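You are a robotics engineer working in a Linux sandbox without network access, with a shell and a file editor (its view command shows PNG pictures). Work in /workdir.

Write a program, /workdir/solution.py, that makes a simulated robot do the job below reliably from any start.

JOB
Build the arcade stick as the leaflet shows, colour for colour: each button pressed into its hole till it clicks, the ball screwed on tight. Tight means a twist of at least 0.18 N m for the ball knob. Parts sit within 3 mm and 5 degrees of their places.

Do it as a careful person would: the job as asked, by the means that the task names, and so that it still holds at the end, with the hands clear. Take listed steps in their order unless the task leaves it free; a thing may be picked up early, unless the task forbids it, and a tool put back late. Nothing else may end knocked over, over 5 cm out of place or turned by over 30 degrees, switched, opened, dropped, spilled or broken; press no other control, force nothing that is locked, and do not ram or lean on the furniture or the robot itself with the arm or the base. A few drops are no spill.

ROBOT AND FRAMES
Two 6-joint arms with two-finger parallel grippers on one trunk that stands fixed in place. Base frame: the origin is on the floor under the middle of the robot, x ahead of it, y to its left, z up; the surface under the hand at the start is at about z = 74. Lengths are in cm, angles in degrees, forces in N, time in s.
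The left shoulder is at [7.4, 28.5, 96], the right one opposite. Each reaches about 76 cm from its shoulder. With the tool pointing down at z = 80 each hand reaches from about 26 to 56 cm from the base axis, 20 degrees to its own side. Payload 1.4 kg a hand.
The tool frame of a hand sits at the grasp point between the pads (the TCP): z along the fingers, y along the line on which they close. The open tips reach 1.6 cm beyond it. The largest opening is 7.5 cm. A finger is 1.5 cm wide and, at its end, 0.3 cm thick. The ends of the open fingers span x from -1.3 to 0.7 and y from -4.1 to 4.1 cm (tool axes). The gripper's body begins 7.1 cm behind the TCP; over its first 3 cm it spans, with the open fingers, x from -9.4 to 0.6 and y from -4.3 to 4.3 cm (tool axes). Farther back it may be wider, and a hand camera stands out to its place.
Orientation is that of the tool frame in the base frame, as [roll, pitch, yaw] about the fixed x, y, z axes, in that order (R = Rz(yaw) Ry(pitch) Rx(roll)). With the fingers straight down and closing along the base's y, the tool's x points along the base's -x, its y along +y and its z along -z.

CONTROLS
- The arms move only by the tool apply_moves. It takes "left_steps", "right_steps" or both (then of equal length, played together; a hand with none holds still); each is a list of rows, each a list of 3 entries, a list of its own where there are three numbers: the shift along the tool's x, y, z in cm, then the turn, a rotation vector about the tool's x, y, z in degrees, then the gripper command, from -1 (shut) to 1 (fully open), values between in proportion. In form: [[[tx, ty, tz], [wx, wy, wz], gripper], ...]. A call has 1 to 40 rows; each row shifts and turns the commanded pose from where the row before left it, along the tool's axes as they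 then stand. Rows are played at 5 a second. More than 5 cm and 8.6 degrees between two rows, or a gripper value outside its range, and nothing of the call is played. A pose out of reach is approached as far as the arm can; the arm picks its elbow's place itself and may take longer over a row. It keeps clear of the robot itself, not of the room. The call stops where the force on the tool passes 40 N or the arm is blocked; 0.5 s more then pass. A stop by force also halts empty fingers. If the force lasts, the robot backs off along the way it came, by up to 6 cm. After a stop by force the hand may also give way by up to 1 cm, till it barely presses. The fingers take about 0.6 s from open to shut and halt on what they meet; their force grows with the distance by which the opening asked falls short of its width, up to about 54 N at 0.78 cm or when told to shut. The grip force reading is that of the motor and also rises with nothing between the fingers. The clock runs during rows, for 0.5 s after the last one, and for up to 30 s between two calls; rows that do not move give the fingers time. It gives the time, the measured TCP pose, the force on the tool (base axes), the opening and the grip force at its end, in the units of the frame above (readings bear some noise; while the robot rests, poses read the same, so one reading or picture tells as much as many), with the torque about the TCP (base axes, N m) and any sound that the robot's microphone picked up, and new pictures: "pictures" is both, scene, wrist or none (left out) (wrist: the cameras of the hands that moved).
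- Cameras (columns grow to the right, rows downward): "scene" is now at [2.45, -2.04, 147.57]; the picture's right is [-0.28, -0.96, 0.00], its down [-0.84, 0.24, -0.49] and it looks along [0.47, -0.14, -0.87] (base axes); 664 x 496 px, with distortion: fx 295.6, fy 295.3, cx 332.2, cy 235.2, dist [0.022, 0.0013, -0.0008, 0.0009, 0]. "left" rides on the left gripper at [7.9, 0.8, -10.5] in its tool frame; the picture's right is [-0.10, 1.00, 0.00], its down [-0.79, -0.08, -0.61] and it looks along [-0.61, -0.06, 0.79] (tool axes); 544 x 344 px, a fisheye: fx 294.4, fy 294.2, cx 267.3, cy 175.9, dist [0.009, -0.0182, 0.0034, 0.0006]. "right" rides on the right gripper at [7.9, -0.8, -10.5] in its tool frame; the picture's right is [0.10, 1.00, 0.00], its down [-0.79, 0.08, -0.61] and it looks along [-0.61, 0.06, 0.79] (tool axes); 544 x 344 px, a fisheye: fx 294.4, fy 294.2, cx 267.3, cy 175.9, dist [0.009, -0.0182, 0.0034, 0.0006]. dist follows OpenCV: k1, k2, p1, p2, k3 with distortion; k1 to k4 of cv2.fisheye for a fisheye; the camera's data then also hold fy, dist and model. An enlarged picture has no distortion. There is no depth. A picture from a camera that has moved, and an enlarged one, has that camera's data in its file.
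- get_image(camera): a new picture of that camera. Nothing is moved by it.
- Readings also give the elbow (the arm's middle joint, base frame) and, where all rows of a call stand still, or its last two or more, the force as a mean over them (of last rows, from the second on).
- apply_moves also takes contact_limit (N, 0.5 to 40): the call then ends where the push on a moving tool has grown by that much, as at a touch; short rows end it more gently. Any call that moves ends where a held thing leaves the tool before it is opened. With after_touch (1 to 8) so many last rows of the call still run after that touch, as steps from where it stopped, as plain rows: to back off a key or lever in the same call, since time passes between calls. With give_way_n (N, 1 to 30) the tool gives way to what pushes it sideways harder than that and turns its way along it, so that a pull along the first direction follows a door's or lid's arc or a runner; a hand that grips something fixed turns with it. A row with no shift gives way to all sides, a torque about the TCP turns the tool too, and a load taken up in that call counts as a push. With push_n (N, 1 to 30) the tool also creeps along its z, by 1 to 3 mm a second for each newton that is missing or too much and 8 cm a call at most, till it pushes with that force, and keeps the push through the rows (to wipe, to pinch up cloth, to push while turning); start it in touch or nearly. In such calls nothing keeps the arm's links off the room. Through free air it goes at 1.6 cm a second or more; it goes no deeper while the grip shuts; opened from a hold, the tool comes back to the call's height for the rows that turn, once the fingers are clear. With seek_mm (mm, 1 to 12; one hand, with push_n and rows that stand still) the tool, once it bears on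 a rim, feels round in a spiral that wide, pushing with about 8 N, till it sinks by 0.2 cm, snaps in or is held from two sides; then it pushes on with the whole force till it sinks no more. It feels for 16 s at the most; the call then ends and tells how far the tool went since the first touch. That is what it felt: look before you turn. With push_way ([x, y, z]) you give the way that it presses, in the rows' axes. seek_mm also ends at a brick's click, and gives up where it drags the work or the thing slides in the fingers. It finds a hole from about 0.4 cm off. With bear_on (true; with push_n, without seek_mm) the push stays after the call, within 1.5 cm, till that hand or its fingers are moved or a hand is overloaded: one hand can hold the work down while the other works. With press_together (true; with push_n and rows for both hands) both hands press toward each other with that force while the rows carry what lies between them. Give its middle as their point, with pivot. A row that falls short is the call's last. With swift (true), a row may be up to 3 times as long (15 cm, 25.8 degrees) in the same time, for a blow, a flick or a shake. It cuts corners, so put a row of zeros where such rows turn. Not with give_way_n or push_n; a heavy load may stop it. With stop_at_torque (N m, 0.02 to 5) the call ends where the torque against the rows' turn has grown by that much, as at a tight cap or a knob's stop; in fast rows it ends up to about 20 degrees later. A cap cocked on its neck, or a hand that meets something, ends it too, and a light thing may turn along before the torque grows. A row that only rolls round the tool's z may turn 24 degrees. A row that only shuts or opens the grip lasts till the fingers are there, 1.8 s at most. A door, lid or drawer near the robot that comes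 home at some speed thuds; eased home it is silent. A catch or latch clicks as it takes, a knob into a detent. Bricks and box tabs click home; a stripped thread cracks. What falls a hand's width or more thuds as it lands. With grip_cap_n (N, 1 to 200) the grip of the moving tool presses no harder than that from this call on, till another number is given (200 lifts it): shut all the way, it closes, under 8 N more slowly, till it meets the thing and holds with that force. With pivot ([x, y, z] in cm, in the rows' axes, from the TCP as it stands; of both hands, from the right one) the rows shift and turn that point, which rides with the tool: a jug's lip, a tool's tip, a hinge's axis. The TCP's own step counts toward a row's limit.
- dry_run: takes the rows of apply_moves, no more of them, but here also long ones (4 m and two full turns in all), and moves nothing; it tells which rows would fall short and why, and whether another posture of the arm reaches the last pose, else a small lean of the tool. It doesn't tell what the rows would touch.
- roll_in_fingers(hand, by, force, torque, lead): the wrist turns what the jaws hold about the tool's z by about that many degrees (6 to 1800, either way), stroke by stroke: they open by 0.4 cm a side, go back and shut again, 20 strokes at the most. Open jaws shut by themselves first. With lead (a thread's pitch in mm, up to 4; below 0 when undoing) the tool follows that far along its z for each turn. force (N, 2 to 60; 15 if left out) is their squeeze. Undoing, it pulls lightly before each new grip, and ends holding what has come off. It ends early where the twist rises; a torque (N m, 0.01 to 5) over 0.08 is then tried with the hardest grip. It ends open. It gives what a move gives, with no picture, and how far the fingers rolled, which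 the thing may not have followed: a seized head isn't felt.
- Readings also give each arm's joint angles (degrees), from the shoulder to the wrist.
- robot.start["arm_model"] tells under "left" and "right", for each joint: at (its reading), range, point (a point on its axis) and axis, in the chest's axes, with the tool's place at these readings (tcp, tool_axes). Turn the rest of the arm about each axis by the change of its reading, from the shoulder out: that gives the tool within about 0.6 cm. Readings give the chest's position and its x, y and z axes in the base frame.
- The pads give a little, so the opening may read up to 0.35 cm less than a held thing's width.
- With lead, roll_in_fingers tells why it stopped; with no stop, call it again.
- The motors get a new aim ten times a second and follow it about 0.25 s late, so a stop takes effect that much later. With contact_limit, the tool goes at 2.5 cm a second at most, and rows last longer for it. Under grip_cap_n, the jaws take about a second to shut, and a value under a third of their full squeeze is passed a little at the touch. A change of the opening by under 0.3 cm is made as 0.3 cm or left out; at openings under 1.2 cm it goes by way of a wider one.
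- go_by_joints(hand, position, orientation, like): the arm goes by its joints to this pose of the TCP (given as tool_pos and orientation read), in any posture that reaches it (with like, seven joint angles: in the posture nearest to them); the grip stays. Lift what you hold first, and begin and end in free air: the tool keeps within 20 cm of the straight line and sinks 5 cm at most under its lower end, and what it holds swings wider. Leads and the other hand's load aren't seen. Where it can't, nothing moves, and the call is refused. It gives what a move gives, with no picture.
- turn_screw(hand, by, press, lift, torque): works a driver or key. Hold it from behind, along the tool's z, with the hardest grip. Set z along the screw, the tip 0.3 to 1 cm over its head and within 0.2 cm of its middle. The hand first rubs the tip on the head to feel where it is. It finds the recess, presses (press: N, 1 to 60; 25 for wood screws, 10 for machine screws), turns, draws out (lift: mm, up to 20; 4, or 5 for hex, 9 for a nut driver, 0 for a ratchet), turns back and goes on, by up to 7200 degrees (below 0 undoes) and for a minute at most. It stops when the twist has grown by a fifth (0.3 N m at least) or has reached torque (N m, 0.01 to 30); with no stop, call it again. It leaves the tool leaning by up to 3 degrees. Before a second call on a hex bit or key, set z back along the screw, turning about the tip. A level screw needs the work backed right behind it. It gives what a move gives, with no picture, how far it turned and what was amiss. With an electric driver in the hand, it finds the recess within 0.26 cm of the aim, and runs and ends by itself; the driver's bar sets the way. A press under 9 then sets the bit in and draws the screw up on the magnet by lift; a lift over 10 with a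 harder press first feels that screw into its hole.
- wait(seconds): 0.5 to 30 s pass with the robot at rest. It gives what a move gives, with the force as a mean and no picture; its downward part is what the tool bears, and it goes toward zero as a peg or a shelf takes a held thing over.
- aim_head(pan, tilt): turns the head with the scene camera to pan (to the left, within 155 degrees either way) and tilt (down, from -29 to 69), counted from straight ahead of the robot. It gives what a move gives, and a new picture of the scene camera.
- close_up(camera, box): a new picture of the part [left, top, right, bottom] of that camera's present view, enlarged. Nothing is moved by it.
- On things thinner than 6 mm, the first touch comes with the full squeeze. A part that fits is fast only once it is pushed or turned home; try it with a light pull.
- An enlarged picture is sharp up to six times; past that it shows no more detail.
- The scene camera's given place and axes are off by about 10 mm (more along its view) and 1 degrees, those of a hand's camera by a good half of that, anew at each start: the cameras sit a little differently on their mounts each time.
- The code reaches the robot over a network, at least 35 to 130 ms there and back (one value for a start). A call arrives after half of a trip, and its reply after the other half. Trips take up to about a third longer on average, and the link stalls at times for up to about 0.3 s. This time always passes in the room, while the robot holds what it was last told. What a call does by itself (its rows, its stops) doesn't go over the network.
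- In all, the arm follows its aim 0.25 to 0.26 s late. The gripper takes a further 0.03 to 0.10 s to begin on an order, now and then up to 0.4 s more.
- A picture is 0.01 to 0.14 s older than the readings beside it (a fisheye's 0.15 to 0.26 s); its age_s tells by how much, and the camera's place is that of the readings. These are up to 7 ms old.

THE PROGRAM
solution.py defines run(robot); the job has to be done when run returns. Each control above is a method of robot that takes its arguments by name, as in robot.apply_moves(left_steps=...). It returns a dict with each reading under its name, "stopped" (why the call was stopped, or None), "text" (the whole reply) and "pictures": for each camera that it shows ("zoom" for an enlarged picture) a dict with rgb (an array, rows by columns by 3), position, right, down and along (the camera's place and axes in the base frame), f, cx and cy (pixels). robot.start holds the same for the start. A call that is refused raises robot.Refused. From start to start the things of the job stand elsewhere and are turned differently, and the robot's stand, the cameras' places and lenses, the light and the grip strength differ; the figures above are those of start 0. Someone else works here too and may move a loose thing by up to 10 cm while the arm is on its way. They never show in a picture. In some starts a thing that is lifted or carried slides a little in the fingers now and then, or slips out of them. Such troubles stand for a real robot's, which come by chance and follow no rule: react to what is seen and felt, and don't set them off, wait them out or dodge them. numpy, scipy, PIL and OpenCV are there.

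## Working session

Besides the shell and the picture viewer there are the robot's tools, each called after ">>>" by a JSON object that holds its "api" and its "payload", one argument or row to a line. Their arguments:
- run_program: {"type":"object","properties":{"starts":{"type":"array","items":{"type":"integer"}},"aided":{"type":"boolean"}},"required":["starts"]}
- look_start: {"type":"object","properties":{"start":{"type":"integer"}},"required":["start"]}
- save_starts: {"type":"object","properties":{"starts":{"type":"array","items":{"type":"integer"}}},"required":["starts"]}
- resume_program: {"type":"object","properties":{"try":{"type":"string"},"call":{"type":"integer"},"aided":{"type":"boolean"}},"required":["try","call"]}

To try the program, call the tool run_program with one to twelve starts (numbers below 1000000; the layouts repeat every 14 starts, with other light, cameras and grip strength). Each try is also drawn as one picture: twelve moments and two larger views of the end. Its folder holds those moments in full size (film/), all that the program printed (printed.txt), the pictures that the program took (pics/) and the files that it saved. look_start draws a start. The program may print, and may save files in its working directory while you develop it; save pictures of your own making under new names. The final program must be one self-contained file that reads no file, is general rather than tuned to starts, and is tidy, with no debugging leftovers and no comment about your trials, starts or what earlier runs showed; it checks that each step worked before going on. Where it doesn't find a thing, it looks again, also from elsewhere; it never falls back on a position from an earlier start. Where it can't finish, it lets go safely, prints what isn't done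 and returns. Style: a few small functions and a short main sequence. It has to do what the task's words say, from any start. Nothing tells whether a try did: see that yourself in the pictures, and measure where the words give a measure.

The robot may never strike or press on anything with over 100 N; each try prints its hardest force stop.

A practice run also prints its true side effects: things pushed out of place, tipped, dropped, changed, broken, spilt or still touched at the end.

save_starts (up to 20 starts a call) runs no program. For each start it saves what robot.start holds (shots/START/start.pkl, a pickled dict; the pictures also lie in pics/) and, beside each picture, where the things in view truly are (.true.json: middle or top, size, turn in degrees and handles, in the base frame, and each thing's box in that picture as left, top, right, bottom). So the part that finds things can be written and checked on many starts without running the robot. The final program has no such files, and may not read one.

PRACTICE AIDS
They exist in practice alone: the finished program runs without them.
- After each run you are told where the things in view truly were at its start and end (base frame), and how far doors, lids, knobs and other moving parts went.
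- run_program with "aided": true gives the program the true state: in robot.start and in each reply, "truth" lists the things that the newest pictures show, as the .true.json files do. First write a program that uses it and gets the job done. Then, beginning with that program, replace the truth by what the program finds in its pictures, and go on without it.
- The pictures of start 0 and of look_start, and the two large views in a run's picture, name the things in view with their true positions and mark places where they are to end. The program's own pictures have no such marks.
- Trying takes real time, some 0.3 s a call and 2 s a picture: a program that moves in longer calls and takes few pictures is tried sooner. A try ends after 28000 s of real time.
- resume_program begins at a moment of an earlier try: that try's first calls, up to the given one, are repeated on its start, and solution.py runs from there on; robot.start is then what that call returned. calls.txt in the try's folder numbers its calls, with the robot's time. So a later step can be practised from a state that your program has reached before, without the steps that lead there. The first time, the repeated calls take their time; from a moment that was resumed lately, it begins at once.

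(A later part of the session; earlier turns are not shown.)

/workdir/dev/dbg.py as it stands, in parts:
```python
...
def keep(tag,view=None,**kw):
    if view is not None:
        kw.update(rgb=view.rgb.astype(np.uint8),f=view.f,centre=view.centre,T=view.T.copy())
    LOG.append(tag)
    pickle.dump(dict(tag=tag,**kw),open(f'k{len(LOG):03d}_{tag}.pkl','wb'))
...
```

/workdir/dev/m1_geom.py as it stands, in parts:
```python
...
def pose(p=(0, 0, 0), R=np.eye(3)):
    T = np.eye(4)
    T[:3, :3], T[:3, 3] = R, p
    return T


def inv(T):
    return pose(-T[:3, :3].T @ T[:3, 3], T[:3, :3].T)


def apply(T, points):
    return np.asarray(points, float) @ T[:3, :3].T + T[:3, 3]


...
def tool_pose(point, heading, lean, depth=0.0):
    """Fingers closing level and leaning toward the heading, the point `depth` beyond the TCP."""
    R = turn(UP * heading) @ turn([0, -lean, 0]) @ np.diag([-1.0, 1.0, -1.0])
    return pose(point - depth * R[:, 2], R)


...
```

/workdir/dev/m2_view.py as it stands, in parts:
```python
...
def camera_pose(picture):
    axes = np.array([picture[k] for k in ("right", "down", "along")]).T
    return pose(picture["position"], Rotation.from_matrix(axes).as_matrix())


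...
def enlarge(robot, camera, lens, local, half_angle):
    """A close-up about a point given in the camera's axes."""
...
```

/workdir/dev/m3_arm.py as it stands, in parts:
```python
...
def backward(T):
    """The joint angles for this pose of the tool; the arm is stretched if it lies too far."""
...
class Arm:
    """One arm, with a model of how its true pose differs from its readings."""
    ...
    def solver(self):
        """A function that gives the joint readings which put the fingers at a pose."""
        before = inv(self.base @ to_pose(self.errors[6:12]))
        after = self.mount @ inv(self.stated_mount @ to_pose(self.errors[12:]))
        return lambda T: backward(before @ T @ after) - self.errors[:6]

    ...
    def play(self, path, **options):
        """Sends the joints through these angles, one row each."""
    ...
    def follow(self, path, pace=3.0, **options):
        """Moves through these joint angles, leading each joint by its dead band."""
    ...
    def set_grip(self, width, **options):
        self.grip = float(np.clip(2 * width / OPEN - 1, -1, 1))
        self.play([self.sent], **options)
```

```bash
cd /workdir; cat dev/m3_arm.py dev/dbg.py dev/exp1.py dev/kv.py dev/prof.py dev/mont.py
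```

```text
# ---------------------------------------------------------------- arms

JOINT_AXES = np.array([(0, 0, 1), (0, 1, 0), (0, 1, 0), (0, 1, 0), (1, 0, 0), (0, 0, -1.0)])
JOINT_POINTS = np.array([(0, 0, 0), (2, 0, 0), (2, 0, 26.4), (26.5, 0, 32.4), (26.5, 0, 25), (26.5, 0, 25.0)])
JOINT_ZERO = np.array([0, 0, 90, 90, 0, 0.0])
JOINT_LOW = np.array([-120, -60, 24, -84, -80, -114.0])
JOINT_HIGH = np.array([120, 112, 168, 84, 80, 114.0])
FLANGE = pose((22.1, 0, 8.37), np.diag([-1.0, 1.0, -1.0]))
UPPER_ARM, FOREARM, ELBOW_BEND = 26.4, np.hypot(24.5, 6), np.arctan2(6, 24.5)
DEAD_BAND = np.array([0.16, 0.6, 0.5, 0.35, 0.3, 0.25])
MODEL_DOUBT = np.r_[1, 1, 1, 5, 3, 4, [2.5] * 3, [0.7] * 3, [0.4] * 3, [0.5] * 3]
OPEN = 7.5


def forward(q):
    """The tool's pose, from the shoulder, for these joint angles."""
    T = np.eye(4)
    for R, point in zip(turn(JOINT_AXES * (q - JOINT_ZERO)[:, None]), JOINT_POINTS):
        T = T @ pose(point - R @ point, R)
    return T @ FLANGE


def backward(T):
    """The joint angles for this pose of the tool; the arm is stretched if it lies too far."""
    x, _, z, p = T[:3].T
    wrist = p - 4.4 * x - 16.63 * z
    yaw = np.arctan2(wrist[1], wrist[0])
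    out, normal = np.array([np.cos(yaw), np.sin(yaw), 0]), np.array([-np.sin(yaw), np.cos(yaw), 0])
    down = unit(z - (z @ normal) * normal)
    r, h = (wrist - 7.4 * down) @ out - 2, wrist[2] - 7.4 * down[2]
    bend = np.arccos(np.clip((r * r + h * h - UPPER_ARM ** 2 - FOREARM ** 2) / (2 * UPPER_ARM * FOREARM), -1, 1))
    shoulder = np.pi / 2 - np.arctan2(h, r) - np.arctan2(FOREARM * np.sin(bend), UPPER_ARM + FOREARM * np.cos(bend))
    elbow = bend + ELBOW_BEND
    pitch = np.pi - shoulder - elbow - np.arctan2(down @ out, -down[2])
    unrolled = normal[[1, 2, 0]] * down[[2, 0, 1]] - normal[[2, 0, 1]] * down[[1, 2, 0]]
    roll = np.arctan2(unrolled @ -T[:3, 1], unrolled @ x)
    return np.degrees([yaw, shoulder, elbow, pitch, np.arcsin(np.clip(z @ normal, -1, 1)), roll])


class Arm:
    """One arm, with a model of how its true pose differs from its readings."""

    def __init__(self, robot, side):
        self.robot, self.side = robot, side
        self.shoulder = pose((6, 30 if side == "left" else -30, 96))
        self.lens = robot.start["pictures"][side]
        self.read(robot.start)
        self.sent = self.q.copy()
        self.way, self.sag = np.zeros(6), np.zeros(6)
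        self.grip = 1.0
        self.stated_mount = inv(self.shoulder @ self.reading) @ camera_pose(self.lens)
        self.mount = self.stated_mount
        self.base, self.errors, self.sightings = np.eye(4), np.zeros(18), []

    def read(self, reply):
        self.reply = reply
        R = Rotation.from_euler("xyz", reply[self.side + "_orientation"], degrees=True).as_matrix()
        self.reading = inv(self.shoulder) @ pose(reply[self.side + "_tool_pos"], R)
        self.q = backward(self.reading)
        self.width = reply[self.side + "_gripper_width"]

    def camera_at(self, q, errors):
        """Errors: joint offsets, the shoulder's place, the camera's place on the hand."""
        return self.base @ to_pose(errors[6:12]) @ forward(q + errors[:6]) @ self.stated_mount @ to_pose(errors[12:])

    @property
    def camera(self):
        return self.camera_at(self.q, self.errors)

    @property
    def tool(self):
        return self.camera @ inv(self.mount)

    def solver(self):
        """A function that gives the joint readings which put the fingers at a pose."""
        before = inv(self.base @ to_pose(self.errors[6:12]))
        after = self.mount @ inv(self.stated_mount @ to_pose(self.errors[12:]))
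        return lambda T: backward(before @ T @ after) - self.errors[:6]

    def learn(self, view):
        """Takes in where a view truly was and refits the model."""
        self.sightings.append((self.q, view.T))

        def misses(x):
            gaps = [to_vector(inv(T) @ self.camera_at(q, x * MODEL_DOUBT)) for q, T in self.sightings]
            return np.r_[np.ravel(np.array(gaps) / np.repeat([0.08, 0.15], 3)), x]

        self.errors = least_squares(misses, self.errors / MODEL_DOUBT, max_nfev=15).x * MODEL_DOUBT

    def look(self, point, half_angle):
        view = enlarge(self.robot, self.side, self.lens, apply(inv(self.camera), point), half_angle)
        view.T = self.camera
        return view

    def play(self, path, **options):
        """Sends the joints through these angles, one row each."""
        for first in range(0, len(path), 40):
            poses = [forward(q) for q in [self.sent, *path[first:first + 40]]]
            steps = [to_vector(inv(a) @ b) for a, b in zip(poses, poses[1:])]
            rows = [[s[:3].tolist(), s[3:].tolist(), self.grip] for s in steps]
            self.read(self.robot.apply_moves(**{self.side + "_steps": rows}, **options))
            self.sent = path[first:first + 40][-1]
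            if self.reply["stopped"] or "out of reach" in self.reply["text"]:
                self.sent = self.q.copy()
                return False
        return True

    def follow(self, path, pace=3.0, **options):
        """Moves through these joint angles, leading each joint by its dead band."""
        before, dense = self.q, [self.q]
        for q in path:
            step = to_vector(inv(forward(dense[-1])) @ forward(q))
            count = max(np.linalg.norm(step[:3]) / pace, np.linalg.norm(step[3:]) / 6, abs(q - dense[-1]).max() / 8)
            dense += list(np.linspace(dense[-1], q, int(count) + 2)[1:])
        lead, sent = self.sent - self.q, []
        for a, b in zip(dense, dense[1:]):
            way = np.where(abs(b - a) > 0.02, np.sign(b - a), self.way)
            lead = np.where(way != self.way, self.sag + way * DEAD_BAND, lead)
            self.way = way
            sent.append(b + lead)
        done = self.play(sent, **options)
        moved = (self.q - before) * self.way > 0.15
        if done:
            self.sag = np.where(moved, np.clip(self.sent - self.q - self.way * DEAD_BAND, -1, 1), self.sag)
        return done

    def move(self, *poses, **options):
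        """Moves the fingers through these poses in straight lines."""
        solve, start, path = self.solver(), self.tool, []
        for T in poses:
            shift, spin = T[:3, 3] - start[:3, 3], to_vector(inv(start) @ T)[3:]
            count = int(max(np.linalg.norm(shift) / 2.5, np.linalg.norm(spin) / 5.5)) + 1
            path += [solve(shifted(start, shift * k) @ pose(R=turn(spin * k))) for k in np.arange(1, count + 1) / count]
            start = T
        return self.follow(path, **options)

    def set_grip(self, width, **options):
        self.grip = float(np.clip(2 * width / OPEN - 1, -1, 1))
        self.play([self.sent], **options)


import pickle
np.set_printoptions(precision=2,suppress=True,linewidth=200)
LOG=[]
_f=None
def say(*a):
    global _f
    if _f is None: _f=open('dbg.txt','w')
    print(*a,file=_f,flush=True)
def keep(tag,view=None,**kw):
    if view is not None:
        kw.update(rgb=view.rgb.astype(np.uint8),f=view.f,centre=view.centre,T=view.T.copy())
    LOG.append(tag)
    pickle.dump(dict(tag=tag,**kw),open(f'k{len(LOG):03d}_{tag}.pkl','wb'))
def notes(r): return [l for l in r['text'].split('\n') if not l.startswith(('left_','right_','left joints','right joints','chest','head','t:'))]
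def truth(r,name,C): return [(np.array(t['centre'])-C,t.get('tilt'),t.get('yaw')) for t in r.get('truth',[]) if name in t['name']]
def setup(robot,sides=('right','left')):
    C=np.array([t for t in robot.start['truth'] if 'case' in t['name']][0]['centre'],float);C[2]=79.9
    arms={s:Arm(robot,s) for s in ('left','right')}
    for a in arms.values():
        a.base=pose(-C)@a.shoulder
        a.park=backward(inv(a.shoulder)@tool_pose(np.array([25,44*(1 if a.side=='left' else -1),100.]),0,0))
        a.follow([a.park])
    for s in sides:
        a=arms[s];sg=1 if s=='left' else -1
        aim=heading_of(-a.base[:3,3])
        for dh,ln,dist,dy in ((0,25,30,0),(-35,25,26,0),(35,25,26,0),(0,45,17,0),(-30,45,20,3),(30,45,20,-3),(0,15,30,0)):
            T=tool_pose(np.zeros(3),aim+dh,ln)
            cam=T@a.mount
            el=90-ln-37.7+18
            d=level(aim+dh)*np.cos(np.radians(el))-UP*np.sin(np.radians(el))
            for extra in range(30):
                T2=shifted(T,np.array([-1,dy,0])-(dist+extra)*d-cam[:3,3]);q=a.solver()(T2)
                if (q>JOINT_LOW+3).all() and (q<JOINT_HIGH).all(): break
            a.follow([q]);a.play([a.sent]*2)
            v=a.look(np.zeros(3),32);T0=v.T
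            swing_to_panel(v,12 if not a.sightings else 4.5);n=fit_panel(v)
            say(s,T2[:3,3],n,to_vector(inv(T0)@v.T))
            if n>300:a.learn(v)
        say(a.errors)
        if s!=sides[-1]: a.follow([a.park])
    return C,arms
def servo(a,T,n=4):
    for i in range(n):
        a.move(T);e=a.tool[:3,3]-T[:3,3]
        say('   servo',e,a.sag,notes(a.reply))
        if np.linalg.norm(e[:2])<.04 and abs(e[2])<.1:break
import sys,pickle,glob,cv2,numpy as np
from mont import mont
def loadk(f): return pickle.load(open(f,'rb'))
if __name__=='__main__':
    ims=[]
    for f in sys.argv[4:]:
        d=loadk(f)
        if 'rgb' not in d: continue
        im=np.ascontiguousarray(d['rgb'][::-1,::-1,::-1] if d['rgb'].shape[0]==544 else d['rgb'][:,:,::-1])
        cv2.putText(im,f.split('/')[-1][:-4],(3,20),0,0.7,(0,255,255),2);ims.append(im)
    mont(ims,sys.argv[1],int(sys.argv[2]),float(sys.argv[3]))
from core import *
from kv import loadk
from mont import mont
def mkview(d):
    v=View.__new__(View);v.rgb=d['rgb'].astype(np.float32);v.f=d['f'];v.centre=d['centre'];v.T=d['T'].copy();v.size=np.array(v.rgb.shape[1::-1]);return v
def profile(v,P,z0,z1,half,res=0.008):
    side=unit(np.cross(UP,P-v.T[:3,3]))
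    s,z=np.meshgrid(np.arange(half,-half,-res),np.arange(z1,z0,-res))
    X=P*[1,1,0]+s[...,None]*side+z[...,None]*UP
    im=np.ascontiguousarray(sample(v.rgb,v.pixel(X))[:,:,::-1].astype(np.uint8))
    for k in np.arange(np.ceil(z0*2)/2,z1,.5):
        y=int((z1-k)/res);cv2.line(im,(0,y),(im.shape[1],y),(255,0,255),1);cv2.putText(im,f'{k:.1f}',(0,y),0,.5,(0,0,255),1)
    for k in np.arange(-2,2.1,.5):
        x=int((half-k)/res);cv2.line(im,(x,0),(x,im.shape[0]),(255,0,255),1)
    return im
if __name__=='__main__':
    R='../runs/006_start4/'
    w=mkview(loadk(R+'k016_wide.pkl'));v=mkview(loadk(R+'k015_shaft.pkl'));v.T=w.T
    ims=[profile(v,STICK,-.5,4.2,2)]
    v=mkview(loadk(R+'k006_button.pkl'));ims.append(profile(v,np.array([44.8-58,-29.7+7,-3]),-5.8,-1.1,2.2))
    v=mkview(loadk(R+'k009_ball.pkl'));ims.append(profile(v,np.array([56-58,-31+7,-3]),-5.8,-1.1,2.2))
    v=mkview(loadk(R+'k010_washer.pkl'));ims.append(profile(v,np.array([51.2-58,24,-4]),-5.8,-1.1,2.2))
    mont(ims,'/tmp/a.png',2,1)
import sys,cv2,numpy as np
def mont(files,out,cols=2,scale=1):
    ims=[cv2.imread(f) if isinstance(f,str) else f for f in files]
    ims=[cv2.resize(i,None,fx=scale,fy=scale,interpolation=cv2.INTER_AREA if scale<1 else cv2.INTER_CUBIC) for i in ims]
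    H=max(i.shape[0] for i in ims);W=max(i.shape[1] for i in ims)
    rows=(len(ims)+cols-1)//cols
    o=np.zeros((rows*H,cols*W,3),np.uint8)
    for k,i in enumerate(ims):
        o[k//cols*H:k//cols*H+i.shape[0],k%cols*W:k%cols*W+i.shape[1]]=i
        if isinstance(files[k],str): cv2.putText(o,files[k].split('/')[-1][:-4],(k%cols*W+3,k//cols*H+14),0,0.45,(0,255,255),1)
    cv2.imwrite(out,o)
if __name__=='__main__':
    mont(sys.argv[4:],sys.argv[1],int(sys.argv[2]),float(sys.argv[3]))
```

```bash
cd /workdir; cat solution.py | tail -60; ls runs/006_start4 runs/007_start4 | head -100; ls shots/4 shots/4/pics
```

```text
    pickle.dump(dict(tag=tag,**kw),open(f'k{len(LOG):03d}_{tag}.pkl','wb'))
def notes(r): return [l for l in r['text'].split('\n') if not l.startswith(('left_','right_','left joints','right joints','chest','head','t:'))]
def truth(r,name,C): return [(np.array(t['centre'])-C,t.get('tilt'),t.get('yaw')) for t in r.get('truth',[]) if name in t['name']]
def setup(robot,sides=('right','left')):
    C=np.array([t for t in robot.start['truth'] if 'case' in t['name']][0]['centre'],float);C[2]=79.9
    arms={s:Arm(robot,s) for s in ('left','right')}
    for a in arms.values():
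        a.base=pose(-C)@a.shoulder
        a.park=backward(inv(a.shoulder)@tool_pose(np.array([25,44*(1 if a.side=='left' else -1),100.]),0,0))
        a.follow([a.park])
    for s in sides:
        a=arms[s];sg=1 if s=='left' else -1
        aim=heading_of(-a.base[:3,3])
        for dh,ln,dist,dy in ((0,25,30,0),(-35,25,26,0),(35,25,26,0),(0,45,17,0),(-30,45,20,3),(30,45,20,-3),(0,15,30,0)):
            T=tool_pose(np.zeros(3),aim+dh,ln)
            cam=T@a.mount
            el=90-ln-37.7+18
            d=level(aim+dh)*np.cos(np.radians(el))-UP*np.sin(np.radians(el))
            for extra in range(30):
                T2=shifted(T,np.array([-1,dy,0])-(dist+extra)*d-cam[:3,3]);q=a.solver()(T2)
                if (q>JOINT_LOW+3).all() and (q<JOINT_HIGH).all(): break
            a.follow([q]);a.play([a.sent]*2)
            v=a.look(np.zeros(3),32);T0=v.T
            swing_to_panel(v,12 if not a.sightings else 4.5);n=fit_panel(v)
            say(s,T2[:3,3],n,to_vector(inv(T0)@v.T))
            if n>300:a.learn(v)
        say(a.errors)
        if s!=sides[-1]: a.follow([a.park])
    return C,arms
def servo(a,T,n=4):
    for i in range(n):
        a.move(T);e=a.tool[:3,3]-T[:3,3]
        say('   servo',e,a.sag,notes(a.reply))
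        if np.linalg.norm(e[:2])<.04 and abs(e[2])<.1:break
def run(robot):
    global DEAD_BAND
    C,arms=setup(robot,('right',))
    a=arms['right'];rng=np.random.default_rng(1)
    full=DEAD_BAND.copy();data=[]
    for name,db,gain,rest in (('plain',0,1,0),('plain-rest',0,1,2),('half',.5,1,0),('half-rest',.5,1,2),('half.7',.5,.7,0),('full-rest',1,1,2)):
        DEAD_BAND=full*db;a.sag*=0
        E=[]
        for trial in range(5):
            P=HOLES[trial]+UP*4.5;T=tool_pose(P,heading_of(P-a.base[:3,3]),40)
            a.move(shifted(T,rng.uniform(-1,1,3)*[2,2,0]+UP*3))
            e=[]
            for i in range(5):
                goal=a.solver()(T)
                goal=a.q+(goal-a.q)*(gain if i else 1)
                q0=a.q;s0=a.sent
                a.follow([goal]*(1+rest))
                data.append((name,q0,s0,goal,a.sent,a.q,a.reply['right_joint angles'],a.reply['chest position'],a.reply['right_tool_pos']))
                e.append(a.tool[:3,3]-P)
            E.append(e)
            if trial<2:
                v=a.look(P-UP*3,30);T0=v.T;n=fit_panel(v);say('   seen',n,to_vector(inv(T0)@v.T),apply(v.T@inv(T0),P)-P)
        E=np.array(E)
        say(name,'xy',np.sqrt((E[...,:2]**2).sum(-1).mean(0)),'z',np.sqrt((E[...,2]**2).mean(0)))
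        say(E[0].ravel())
    keep('data',data=data)
runs/006_start4:
calls.txt
dbg.txt
film
film.png
k001_fing.pkl
k002_fing.pkl
k003_fing.pkl
k004_fing.pkl
k005_button.pkl
k006_button.pkl
k007_button.pkl
k008_ball.pkl
k009_ball.pkl
k010_washer.pkl
k011_washer.pkl
k012_sleeve.pkl
k013_sleeve.pkl
k014_shaft.pkl
k015_shaft.pkl
k016_wide.pkl
pics
printed.txt
solution.py

runs/007_start4:
calls.txt
dbg.txt
film
film.png
k001_data.pkl
pics
printed.txt
solution.py
shots/4:
pics
start.pkl

shots/4/pics:
000_left.json
000_left.png
000_left.true.json
000_right.json
000_right.png
000_right.true.json
000_scene.json
000_scene.png
000_scene.true.json
```

View /workdir/start0/pics/000_scene.png

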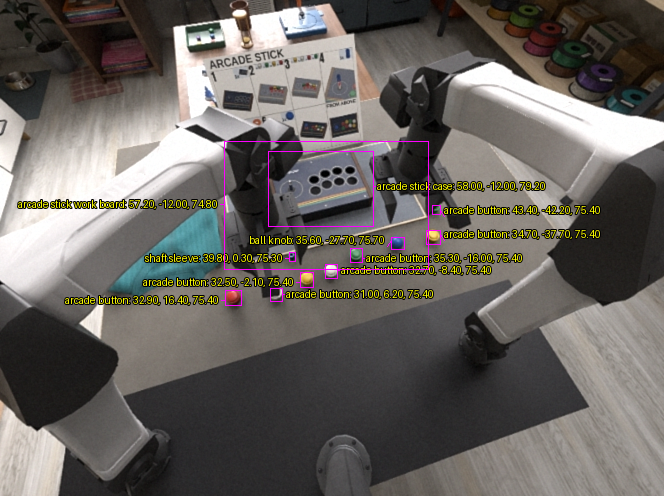

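```bash
cd /workdir/dev; python3 kv.py /tmp/a.png 4 0.7 ../runs/006_start4/k0*.pkl; cat ../shots/4/pics/000_scene.true.json | head -c 2500; ls ../runs/005_start4/pics ../runs/005_start11/pics ../runs/002_start4/pics
```

```text
{"time_s": 0.0, "things": [{"name": "arcade stick case", "centre": [58.0, -7.0, 79.2], "size": [27.0, 18.2, 8.6], "yaw": -90.0, "tilt": 0, "foot_top_z": [74.9, 83.5], "box": [304, 219, 398, 282]}, {"name": "shaft sleeve", "centre": [39.9, 18.6, 74.7], "size": [1.4, 1.3, 2.6], "yaw": 90.0, "tilt": 90, "foot_top_z": [73.8, 75.5], "box": [252, 309, 260, 321]}, {"name": "dust washer", "centre": [51.2, 17.0, 75.8], "size": [3.8, 3.6, 0.2], "yaw": -90.0, "tilt": 0, "foot_top_z": [75.7, 75.9], "box": [259, 268, 273, 281]}, {"name": "arcade button", "centre": [32.2, -18.6, 75.4], "size": [3.3, 3.3, 2.8], "yaw": 30.0, "tilt": 0, "foot_top_z": [74.0, 76.8], "box": [402, 332, 417, 349]}, {"name": "arcade button", "centre": [45.4, 18.0, 76.3], "size": [3.3, 3.3, 2.8], "yaw": -14.0, "tilt": 0, "foot_top_z": [74.9, 77.7], "box": [252, 285, 266, 300]}, {"name": "arcade button", "centre": [32.4, -5.4, 75.4], "size": [3.3, 3.3, 2.8], "yaw": -102.0, "tilt": 0, "foot_top_z": [74.0, 76.8], "box": [346, 333, 361, 348]}, {"name": "arcade button", "centre": [35.1, -11.7, 75.4], "size": [3.3, 3.3, 2.8], "yaw": 171.0, "tilt": 0, "foot_top_z": [74.0, 76.8], "box": [371, 322, 386, 337]}, {"name": "arcade button", "centre": [37.5, -27.8, 75.4], "size": [3.3, 3.3, 2.8], "yaw": -28.0, "tilt": 0, "foot_top_z": [74.0, 76.8], "box": [442, 311, 451, 321]}, {"name": "arcade button", "centre": [36.5, 4.0, 75.4], "size": [3.3, 3.3, 2.8], "yaw": 122.0, "tilt": 0, "foot_top_z": [74.0, 76.8], "box": [306, 318, 321, 333]}, {"name": "arcade button", "centre": [35.9, 16.1, 75.4], "size":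 [3.3, 3.3, 2.8], "yaw": 140.0, "tilt": 0, "foot_top_z": [74.0, 76.8], "box": [256, 321, 271, 337]}, {"name": "arcade button", "centre": [44.8, -29.7, 76.3], "size": [3.3, 3.3, 2.8], "yaw": 55.0, "tilt": 0, "foot_top_z": [74.9, 77.7], "box": [442, 289, 452, 298]}, {"name": "ball knob", "centre": [56.0, -31.0, 76.6], "size": [3.5, 3.5, 3.3], "yaw": -121.0, "tilt": 0, "foot_top_z": [74.9, 78.2], "box": [439, 249, 446, 260]}, {"name": "arcade stick work board", "centre": [57.2, -7.0, 74.8], "size": [55.0, 32.0, 1.7], "yaw": -90.0, "tilt": 0, "foot_top_z": [74.0, 75.7], "box": [249, 216, 464, 312]}, {"name": "teal t-shirt", "centre": [60.2, 37.0, 75.1], "corners": [[76.1, 50.7, 74.7], [43.8, 51.1, 75.3], [44.0, 22.8, 75.0], [75.9, 23.2, 76.6]], "top_z": 77.3, "own_corners": [[44.5, 32.4, 74.9], [44.5, 41.6, 75.0], [54.7, 47.0, 75.0], [54.7, 26.9, 75.0]], "lies_open": 0.28, "neck": [41.9, 37.0, 74.2], "box": [128, 207, 2../runs/002_start4/pics:
000_left.json
000_left.png
000_right.json
000_right.png
000_scene.json
000_scene.png
003_scene.json
003_scene.png
004_zoom.json
004_zoom.png
005_zoom.json
005_zoom.png
006_zoom.json
006_zoom.png
007_zoom.json
007_zoom.png
008_zoom.json
008_zoom.png
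009_zoom.json
009_zoom.png
010_zoom.json
010_zoom.png

../runs/005_start11/pics:
000_left.json
000_left.png
000_right.json
000_right.png
000_scene.json
000_scene.png
006_zoom.json
006_zoom.png
008_zoom.json
008_zoom.png
010_zoom.json
010_zoom.png
013_zoom.json
013_zoom.png
015_zoom.json
015_zoom.png
018_zoom.json
018_zoom.png
020_zoom.json
020_zoom.png
022_zoom.json
022_zoom.png
025_zoom.json
025_zoom.png
027_zoom.json
027_zoom.png
030_zoom.json
030_zoom.png
032_zoom.json
032_zoom.png
034_zoom.json
034_zoom.png
037_zoom.json
037_zoom.png
039_zoom.json
039_zoom.png
041_zoom.json
041_zoom.png
044_zoom.json
044_zoom.png
046_zoom.json
046_zoom.png
049_zoom.json
049_zoom.png
051_zoom.json
051_zoom.png
053_zoom.json
053_zoom.png
056_zoom.json
056_zoom.png
058_zoom.json
058_zoom.png
060_zoom.json
060_zoom.png
063_zoom.json
063_zoom.png
065_zoom.json
065_zoom.png
141_zoom.json
141_zoom.png
143_zoom.json
143_zoom.png
145_zoom.json
145_zoom.png
148_zoom.json
148_zoom.png
150_zoom.json
150_zoom.png
152_zoom.json
152_zoom.png
155_zoom.json
155_zoom.png
157_zoom.json
157_zoom.png
159_zoom.json
159_zoom.png
161_zoom.json
161_zoom.png
164_zoom.json
164_zoom.png
166_zoom.json
166_zoom.png

../runs/005_start4/pics:
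000_left.json
000_left.png
000_right.json
000_right.png
000_scene.json
000_scene.png
006_zoom.json
006_zoom.png
008_zoom.json
008_zoom.png
010_zoom.json
010_zoom.png
013_zoom.json
013_zoom.png
015_zoom.json
015_zoom.png
017_zoom.json
017_zoom.png
020_zoom.json
020_zoom.png
022_zoom.json
022_zoom.png
024_zoom.json
024_zoom.png
027_zoom.json
027_zoom.png
029_zoom.json
029_zoom.png
031_zoom.json
031_zoom.png
034_zoom.json
034_zoom.png
036_zoom.json
036_zoom.png
038_zoom.json
038_zoom.png
041_zoom.json
041_zoom.png
043_zoom.json
043_zoom.png
045_zoom.json
045_zoom.png
048_zoom.json
048_zoom.png
050_zoom.json
050_zoom.png
052_zoom.json
052_zoom.png
055_zoom.json
055_zoom.png
057_zoom.json
057_zoom.png
060_zoom.json
060_zoom.png
062_zoom.json
062_zoom.png
064_zoom.json
064_zoom.png
140_zoom.json
140_zoom.png
142_zoom.json
142_zoom.png
145_zoom.json
145_zoom.png
147_zoom.json
147_zoom.png
149_zoom.json
149_zoom.png
151_zoom.json
151_zoom.png
154_zoom.json
154_zoom.png
156_zoom.json
156_zoom.png
158_zoom.json
158_zoom.png
160_zoom.json
160_zoom.png
163_zoom.json
163_zoom.png
165_zoom.json
165_zoom.png
```

View /tmp/a.png

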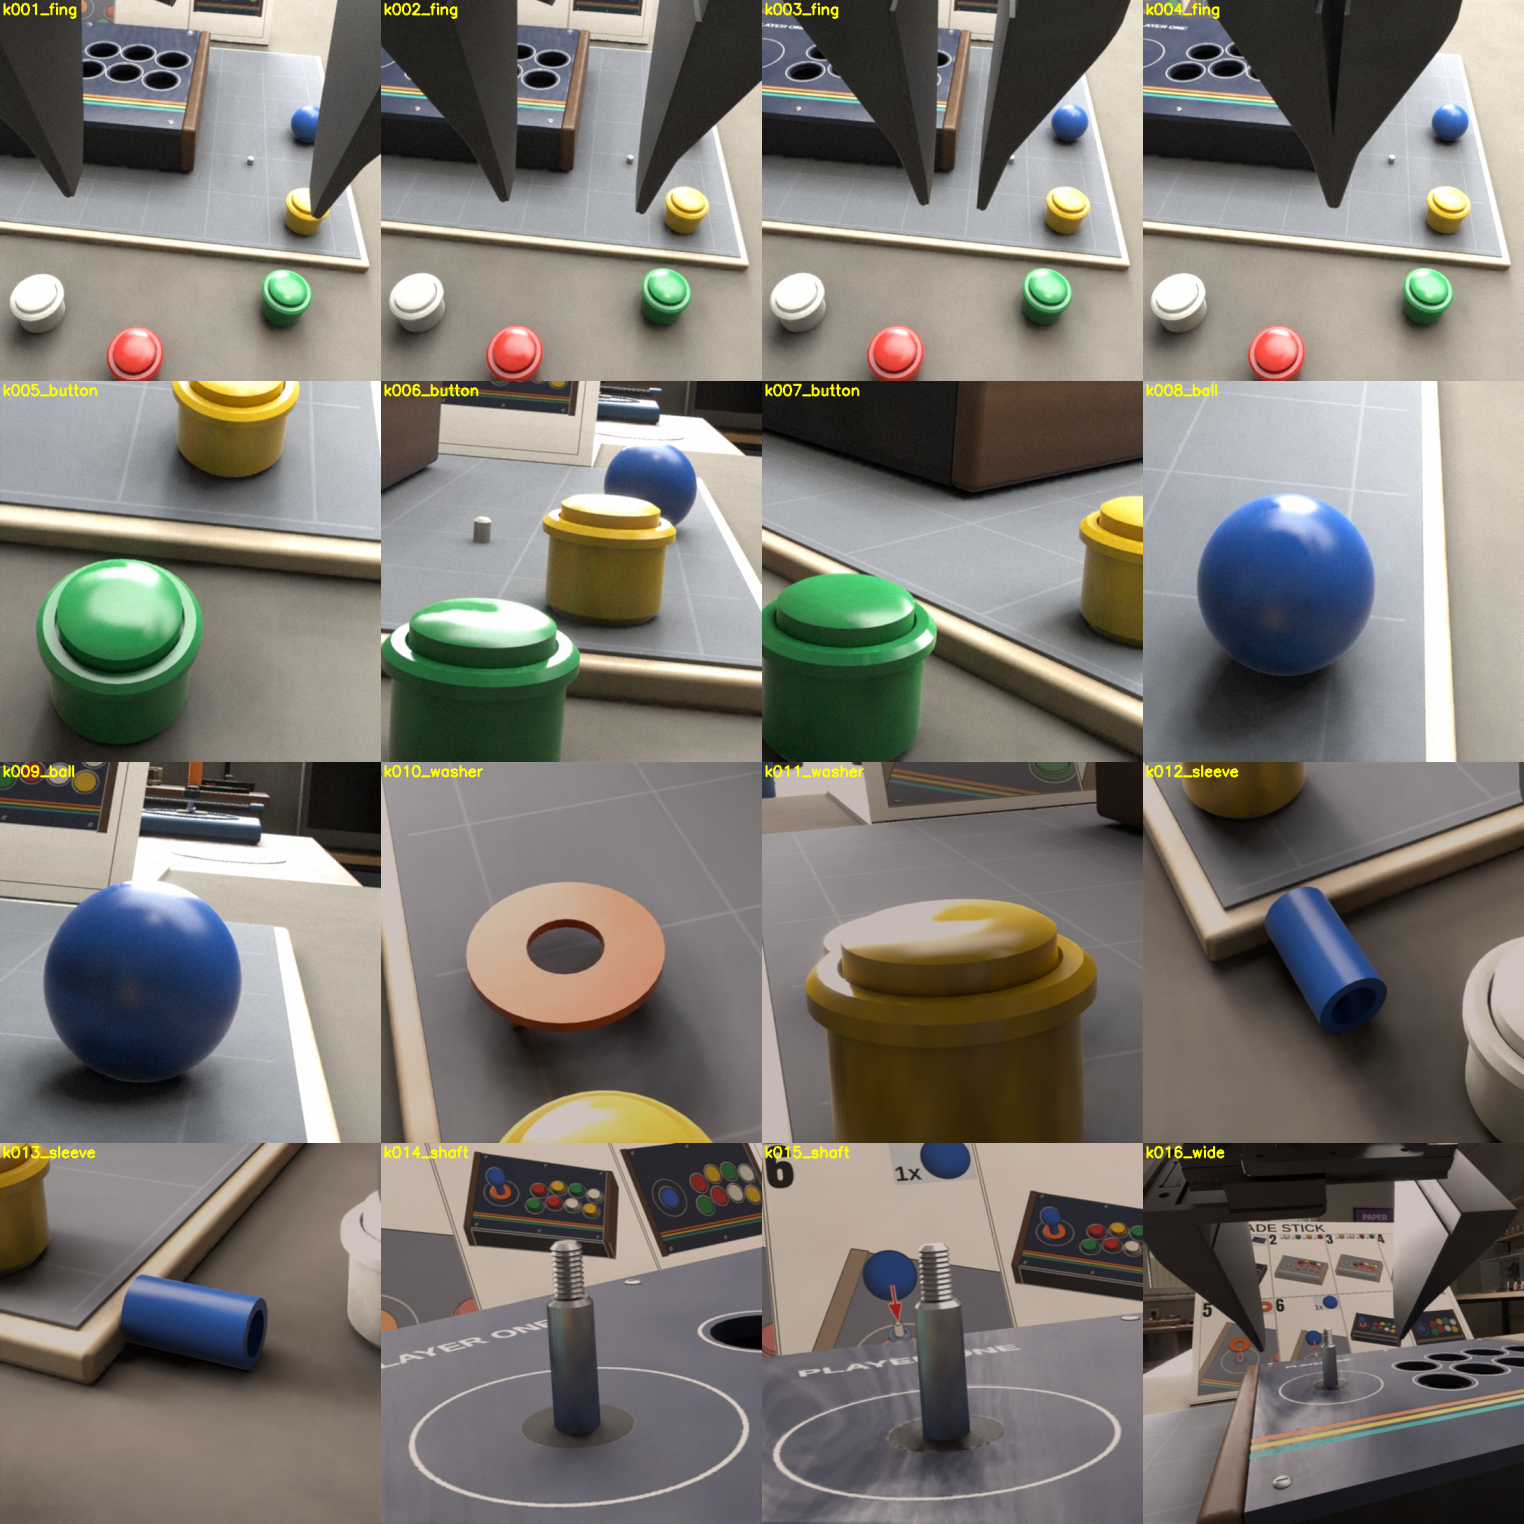

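```bash
cd /workdir/dev; sed -i 's/^DEAD_BAND = .*/DEAD_BAND = np.array([0.08, 0.3, 0.25, 0.18, 0.15, 0.12])/; s/^TABLE_Z, BOARD_Z = .*/TABLE_Z, BOARD_Z = -6.0, -5.1/' m3_arm.py m2_view.py
sed -i 's/C\[2\]=79.9/C[2]=80.0/' exp1.py
cat > e8.py <<'E'
def run(robot):
    C=np.array([t for t in robot.start['truth'] if 'case' in t['name']][0]['centre'],float);C[2]=80
    arms={s:Arm(robot,s) for s in ('left','right')}
    for a in arms.values():
        a.base=pose(-C)@a.shoulder
        a.park=backward(inv(a.shoulder)@tool_pose(np.array([25,44*(1 if a.side=='left' else -1),100.]),0,0))
        a.follow([a.park])
    r=robot.aim_head(pan=0,tilt=50)
    lens=r['pictures']['scene'];T=camera_pose(lens)
    keep('truth',truth=r['truth'],C=C,lens={k:v for k,v in lens.items()})
    for tag,P,h in (('wide',(62,0,80),30),('case',C,11),('leaf',C+[27.5,0,7.3],14),('L',C*[0,1,0]+[43,18,75],25),('R',C*[0,1,0]+[43,-20,75],25)):
        keep(tag,enlarge(robot,'scene',lens,apply(inv(T),P),h))
    for a in arms.values():
        sg=1 if a.side=='left' else -1
        a.follow([a.solver()(tool_pose(np.array([30,sg*22,92.])-C,0,0))]);a.play([a.sent]*2)
        for w in (5,0):
            a.set_grip(w);a.play([a.sent]*2)
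            v=enlarge(robot,a.side,a.lens,apply(inv(a.mount),[.5,0,1.2]),15);v.T=a.mount
            keep('tips',v,width=a.width,side=a.side)
E
cat m1_geom.py m2_view.py m3_arm.py dbg.py e8.py > ../solution.py
```

```text
(no output)
```

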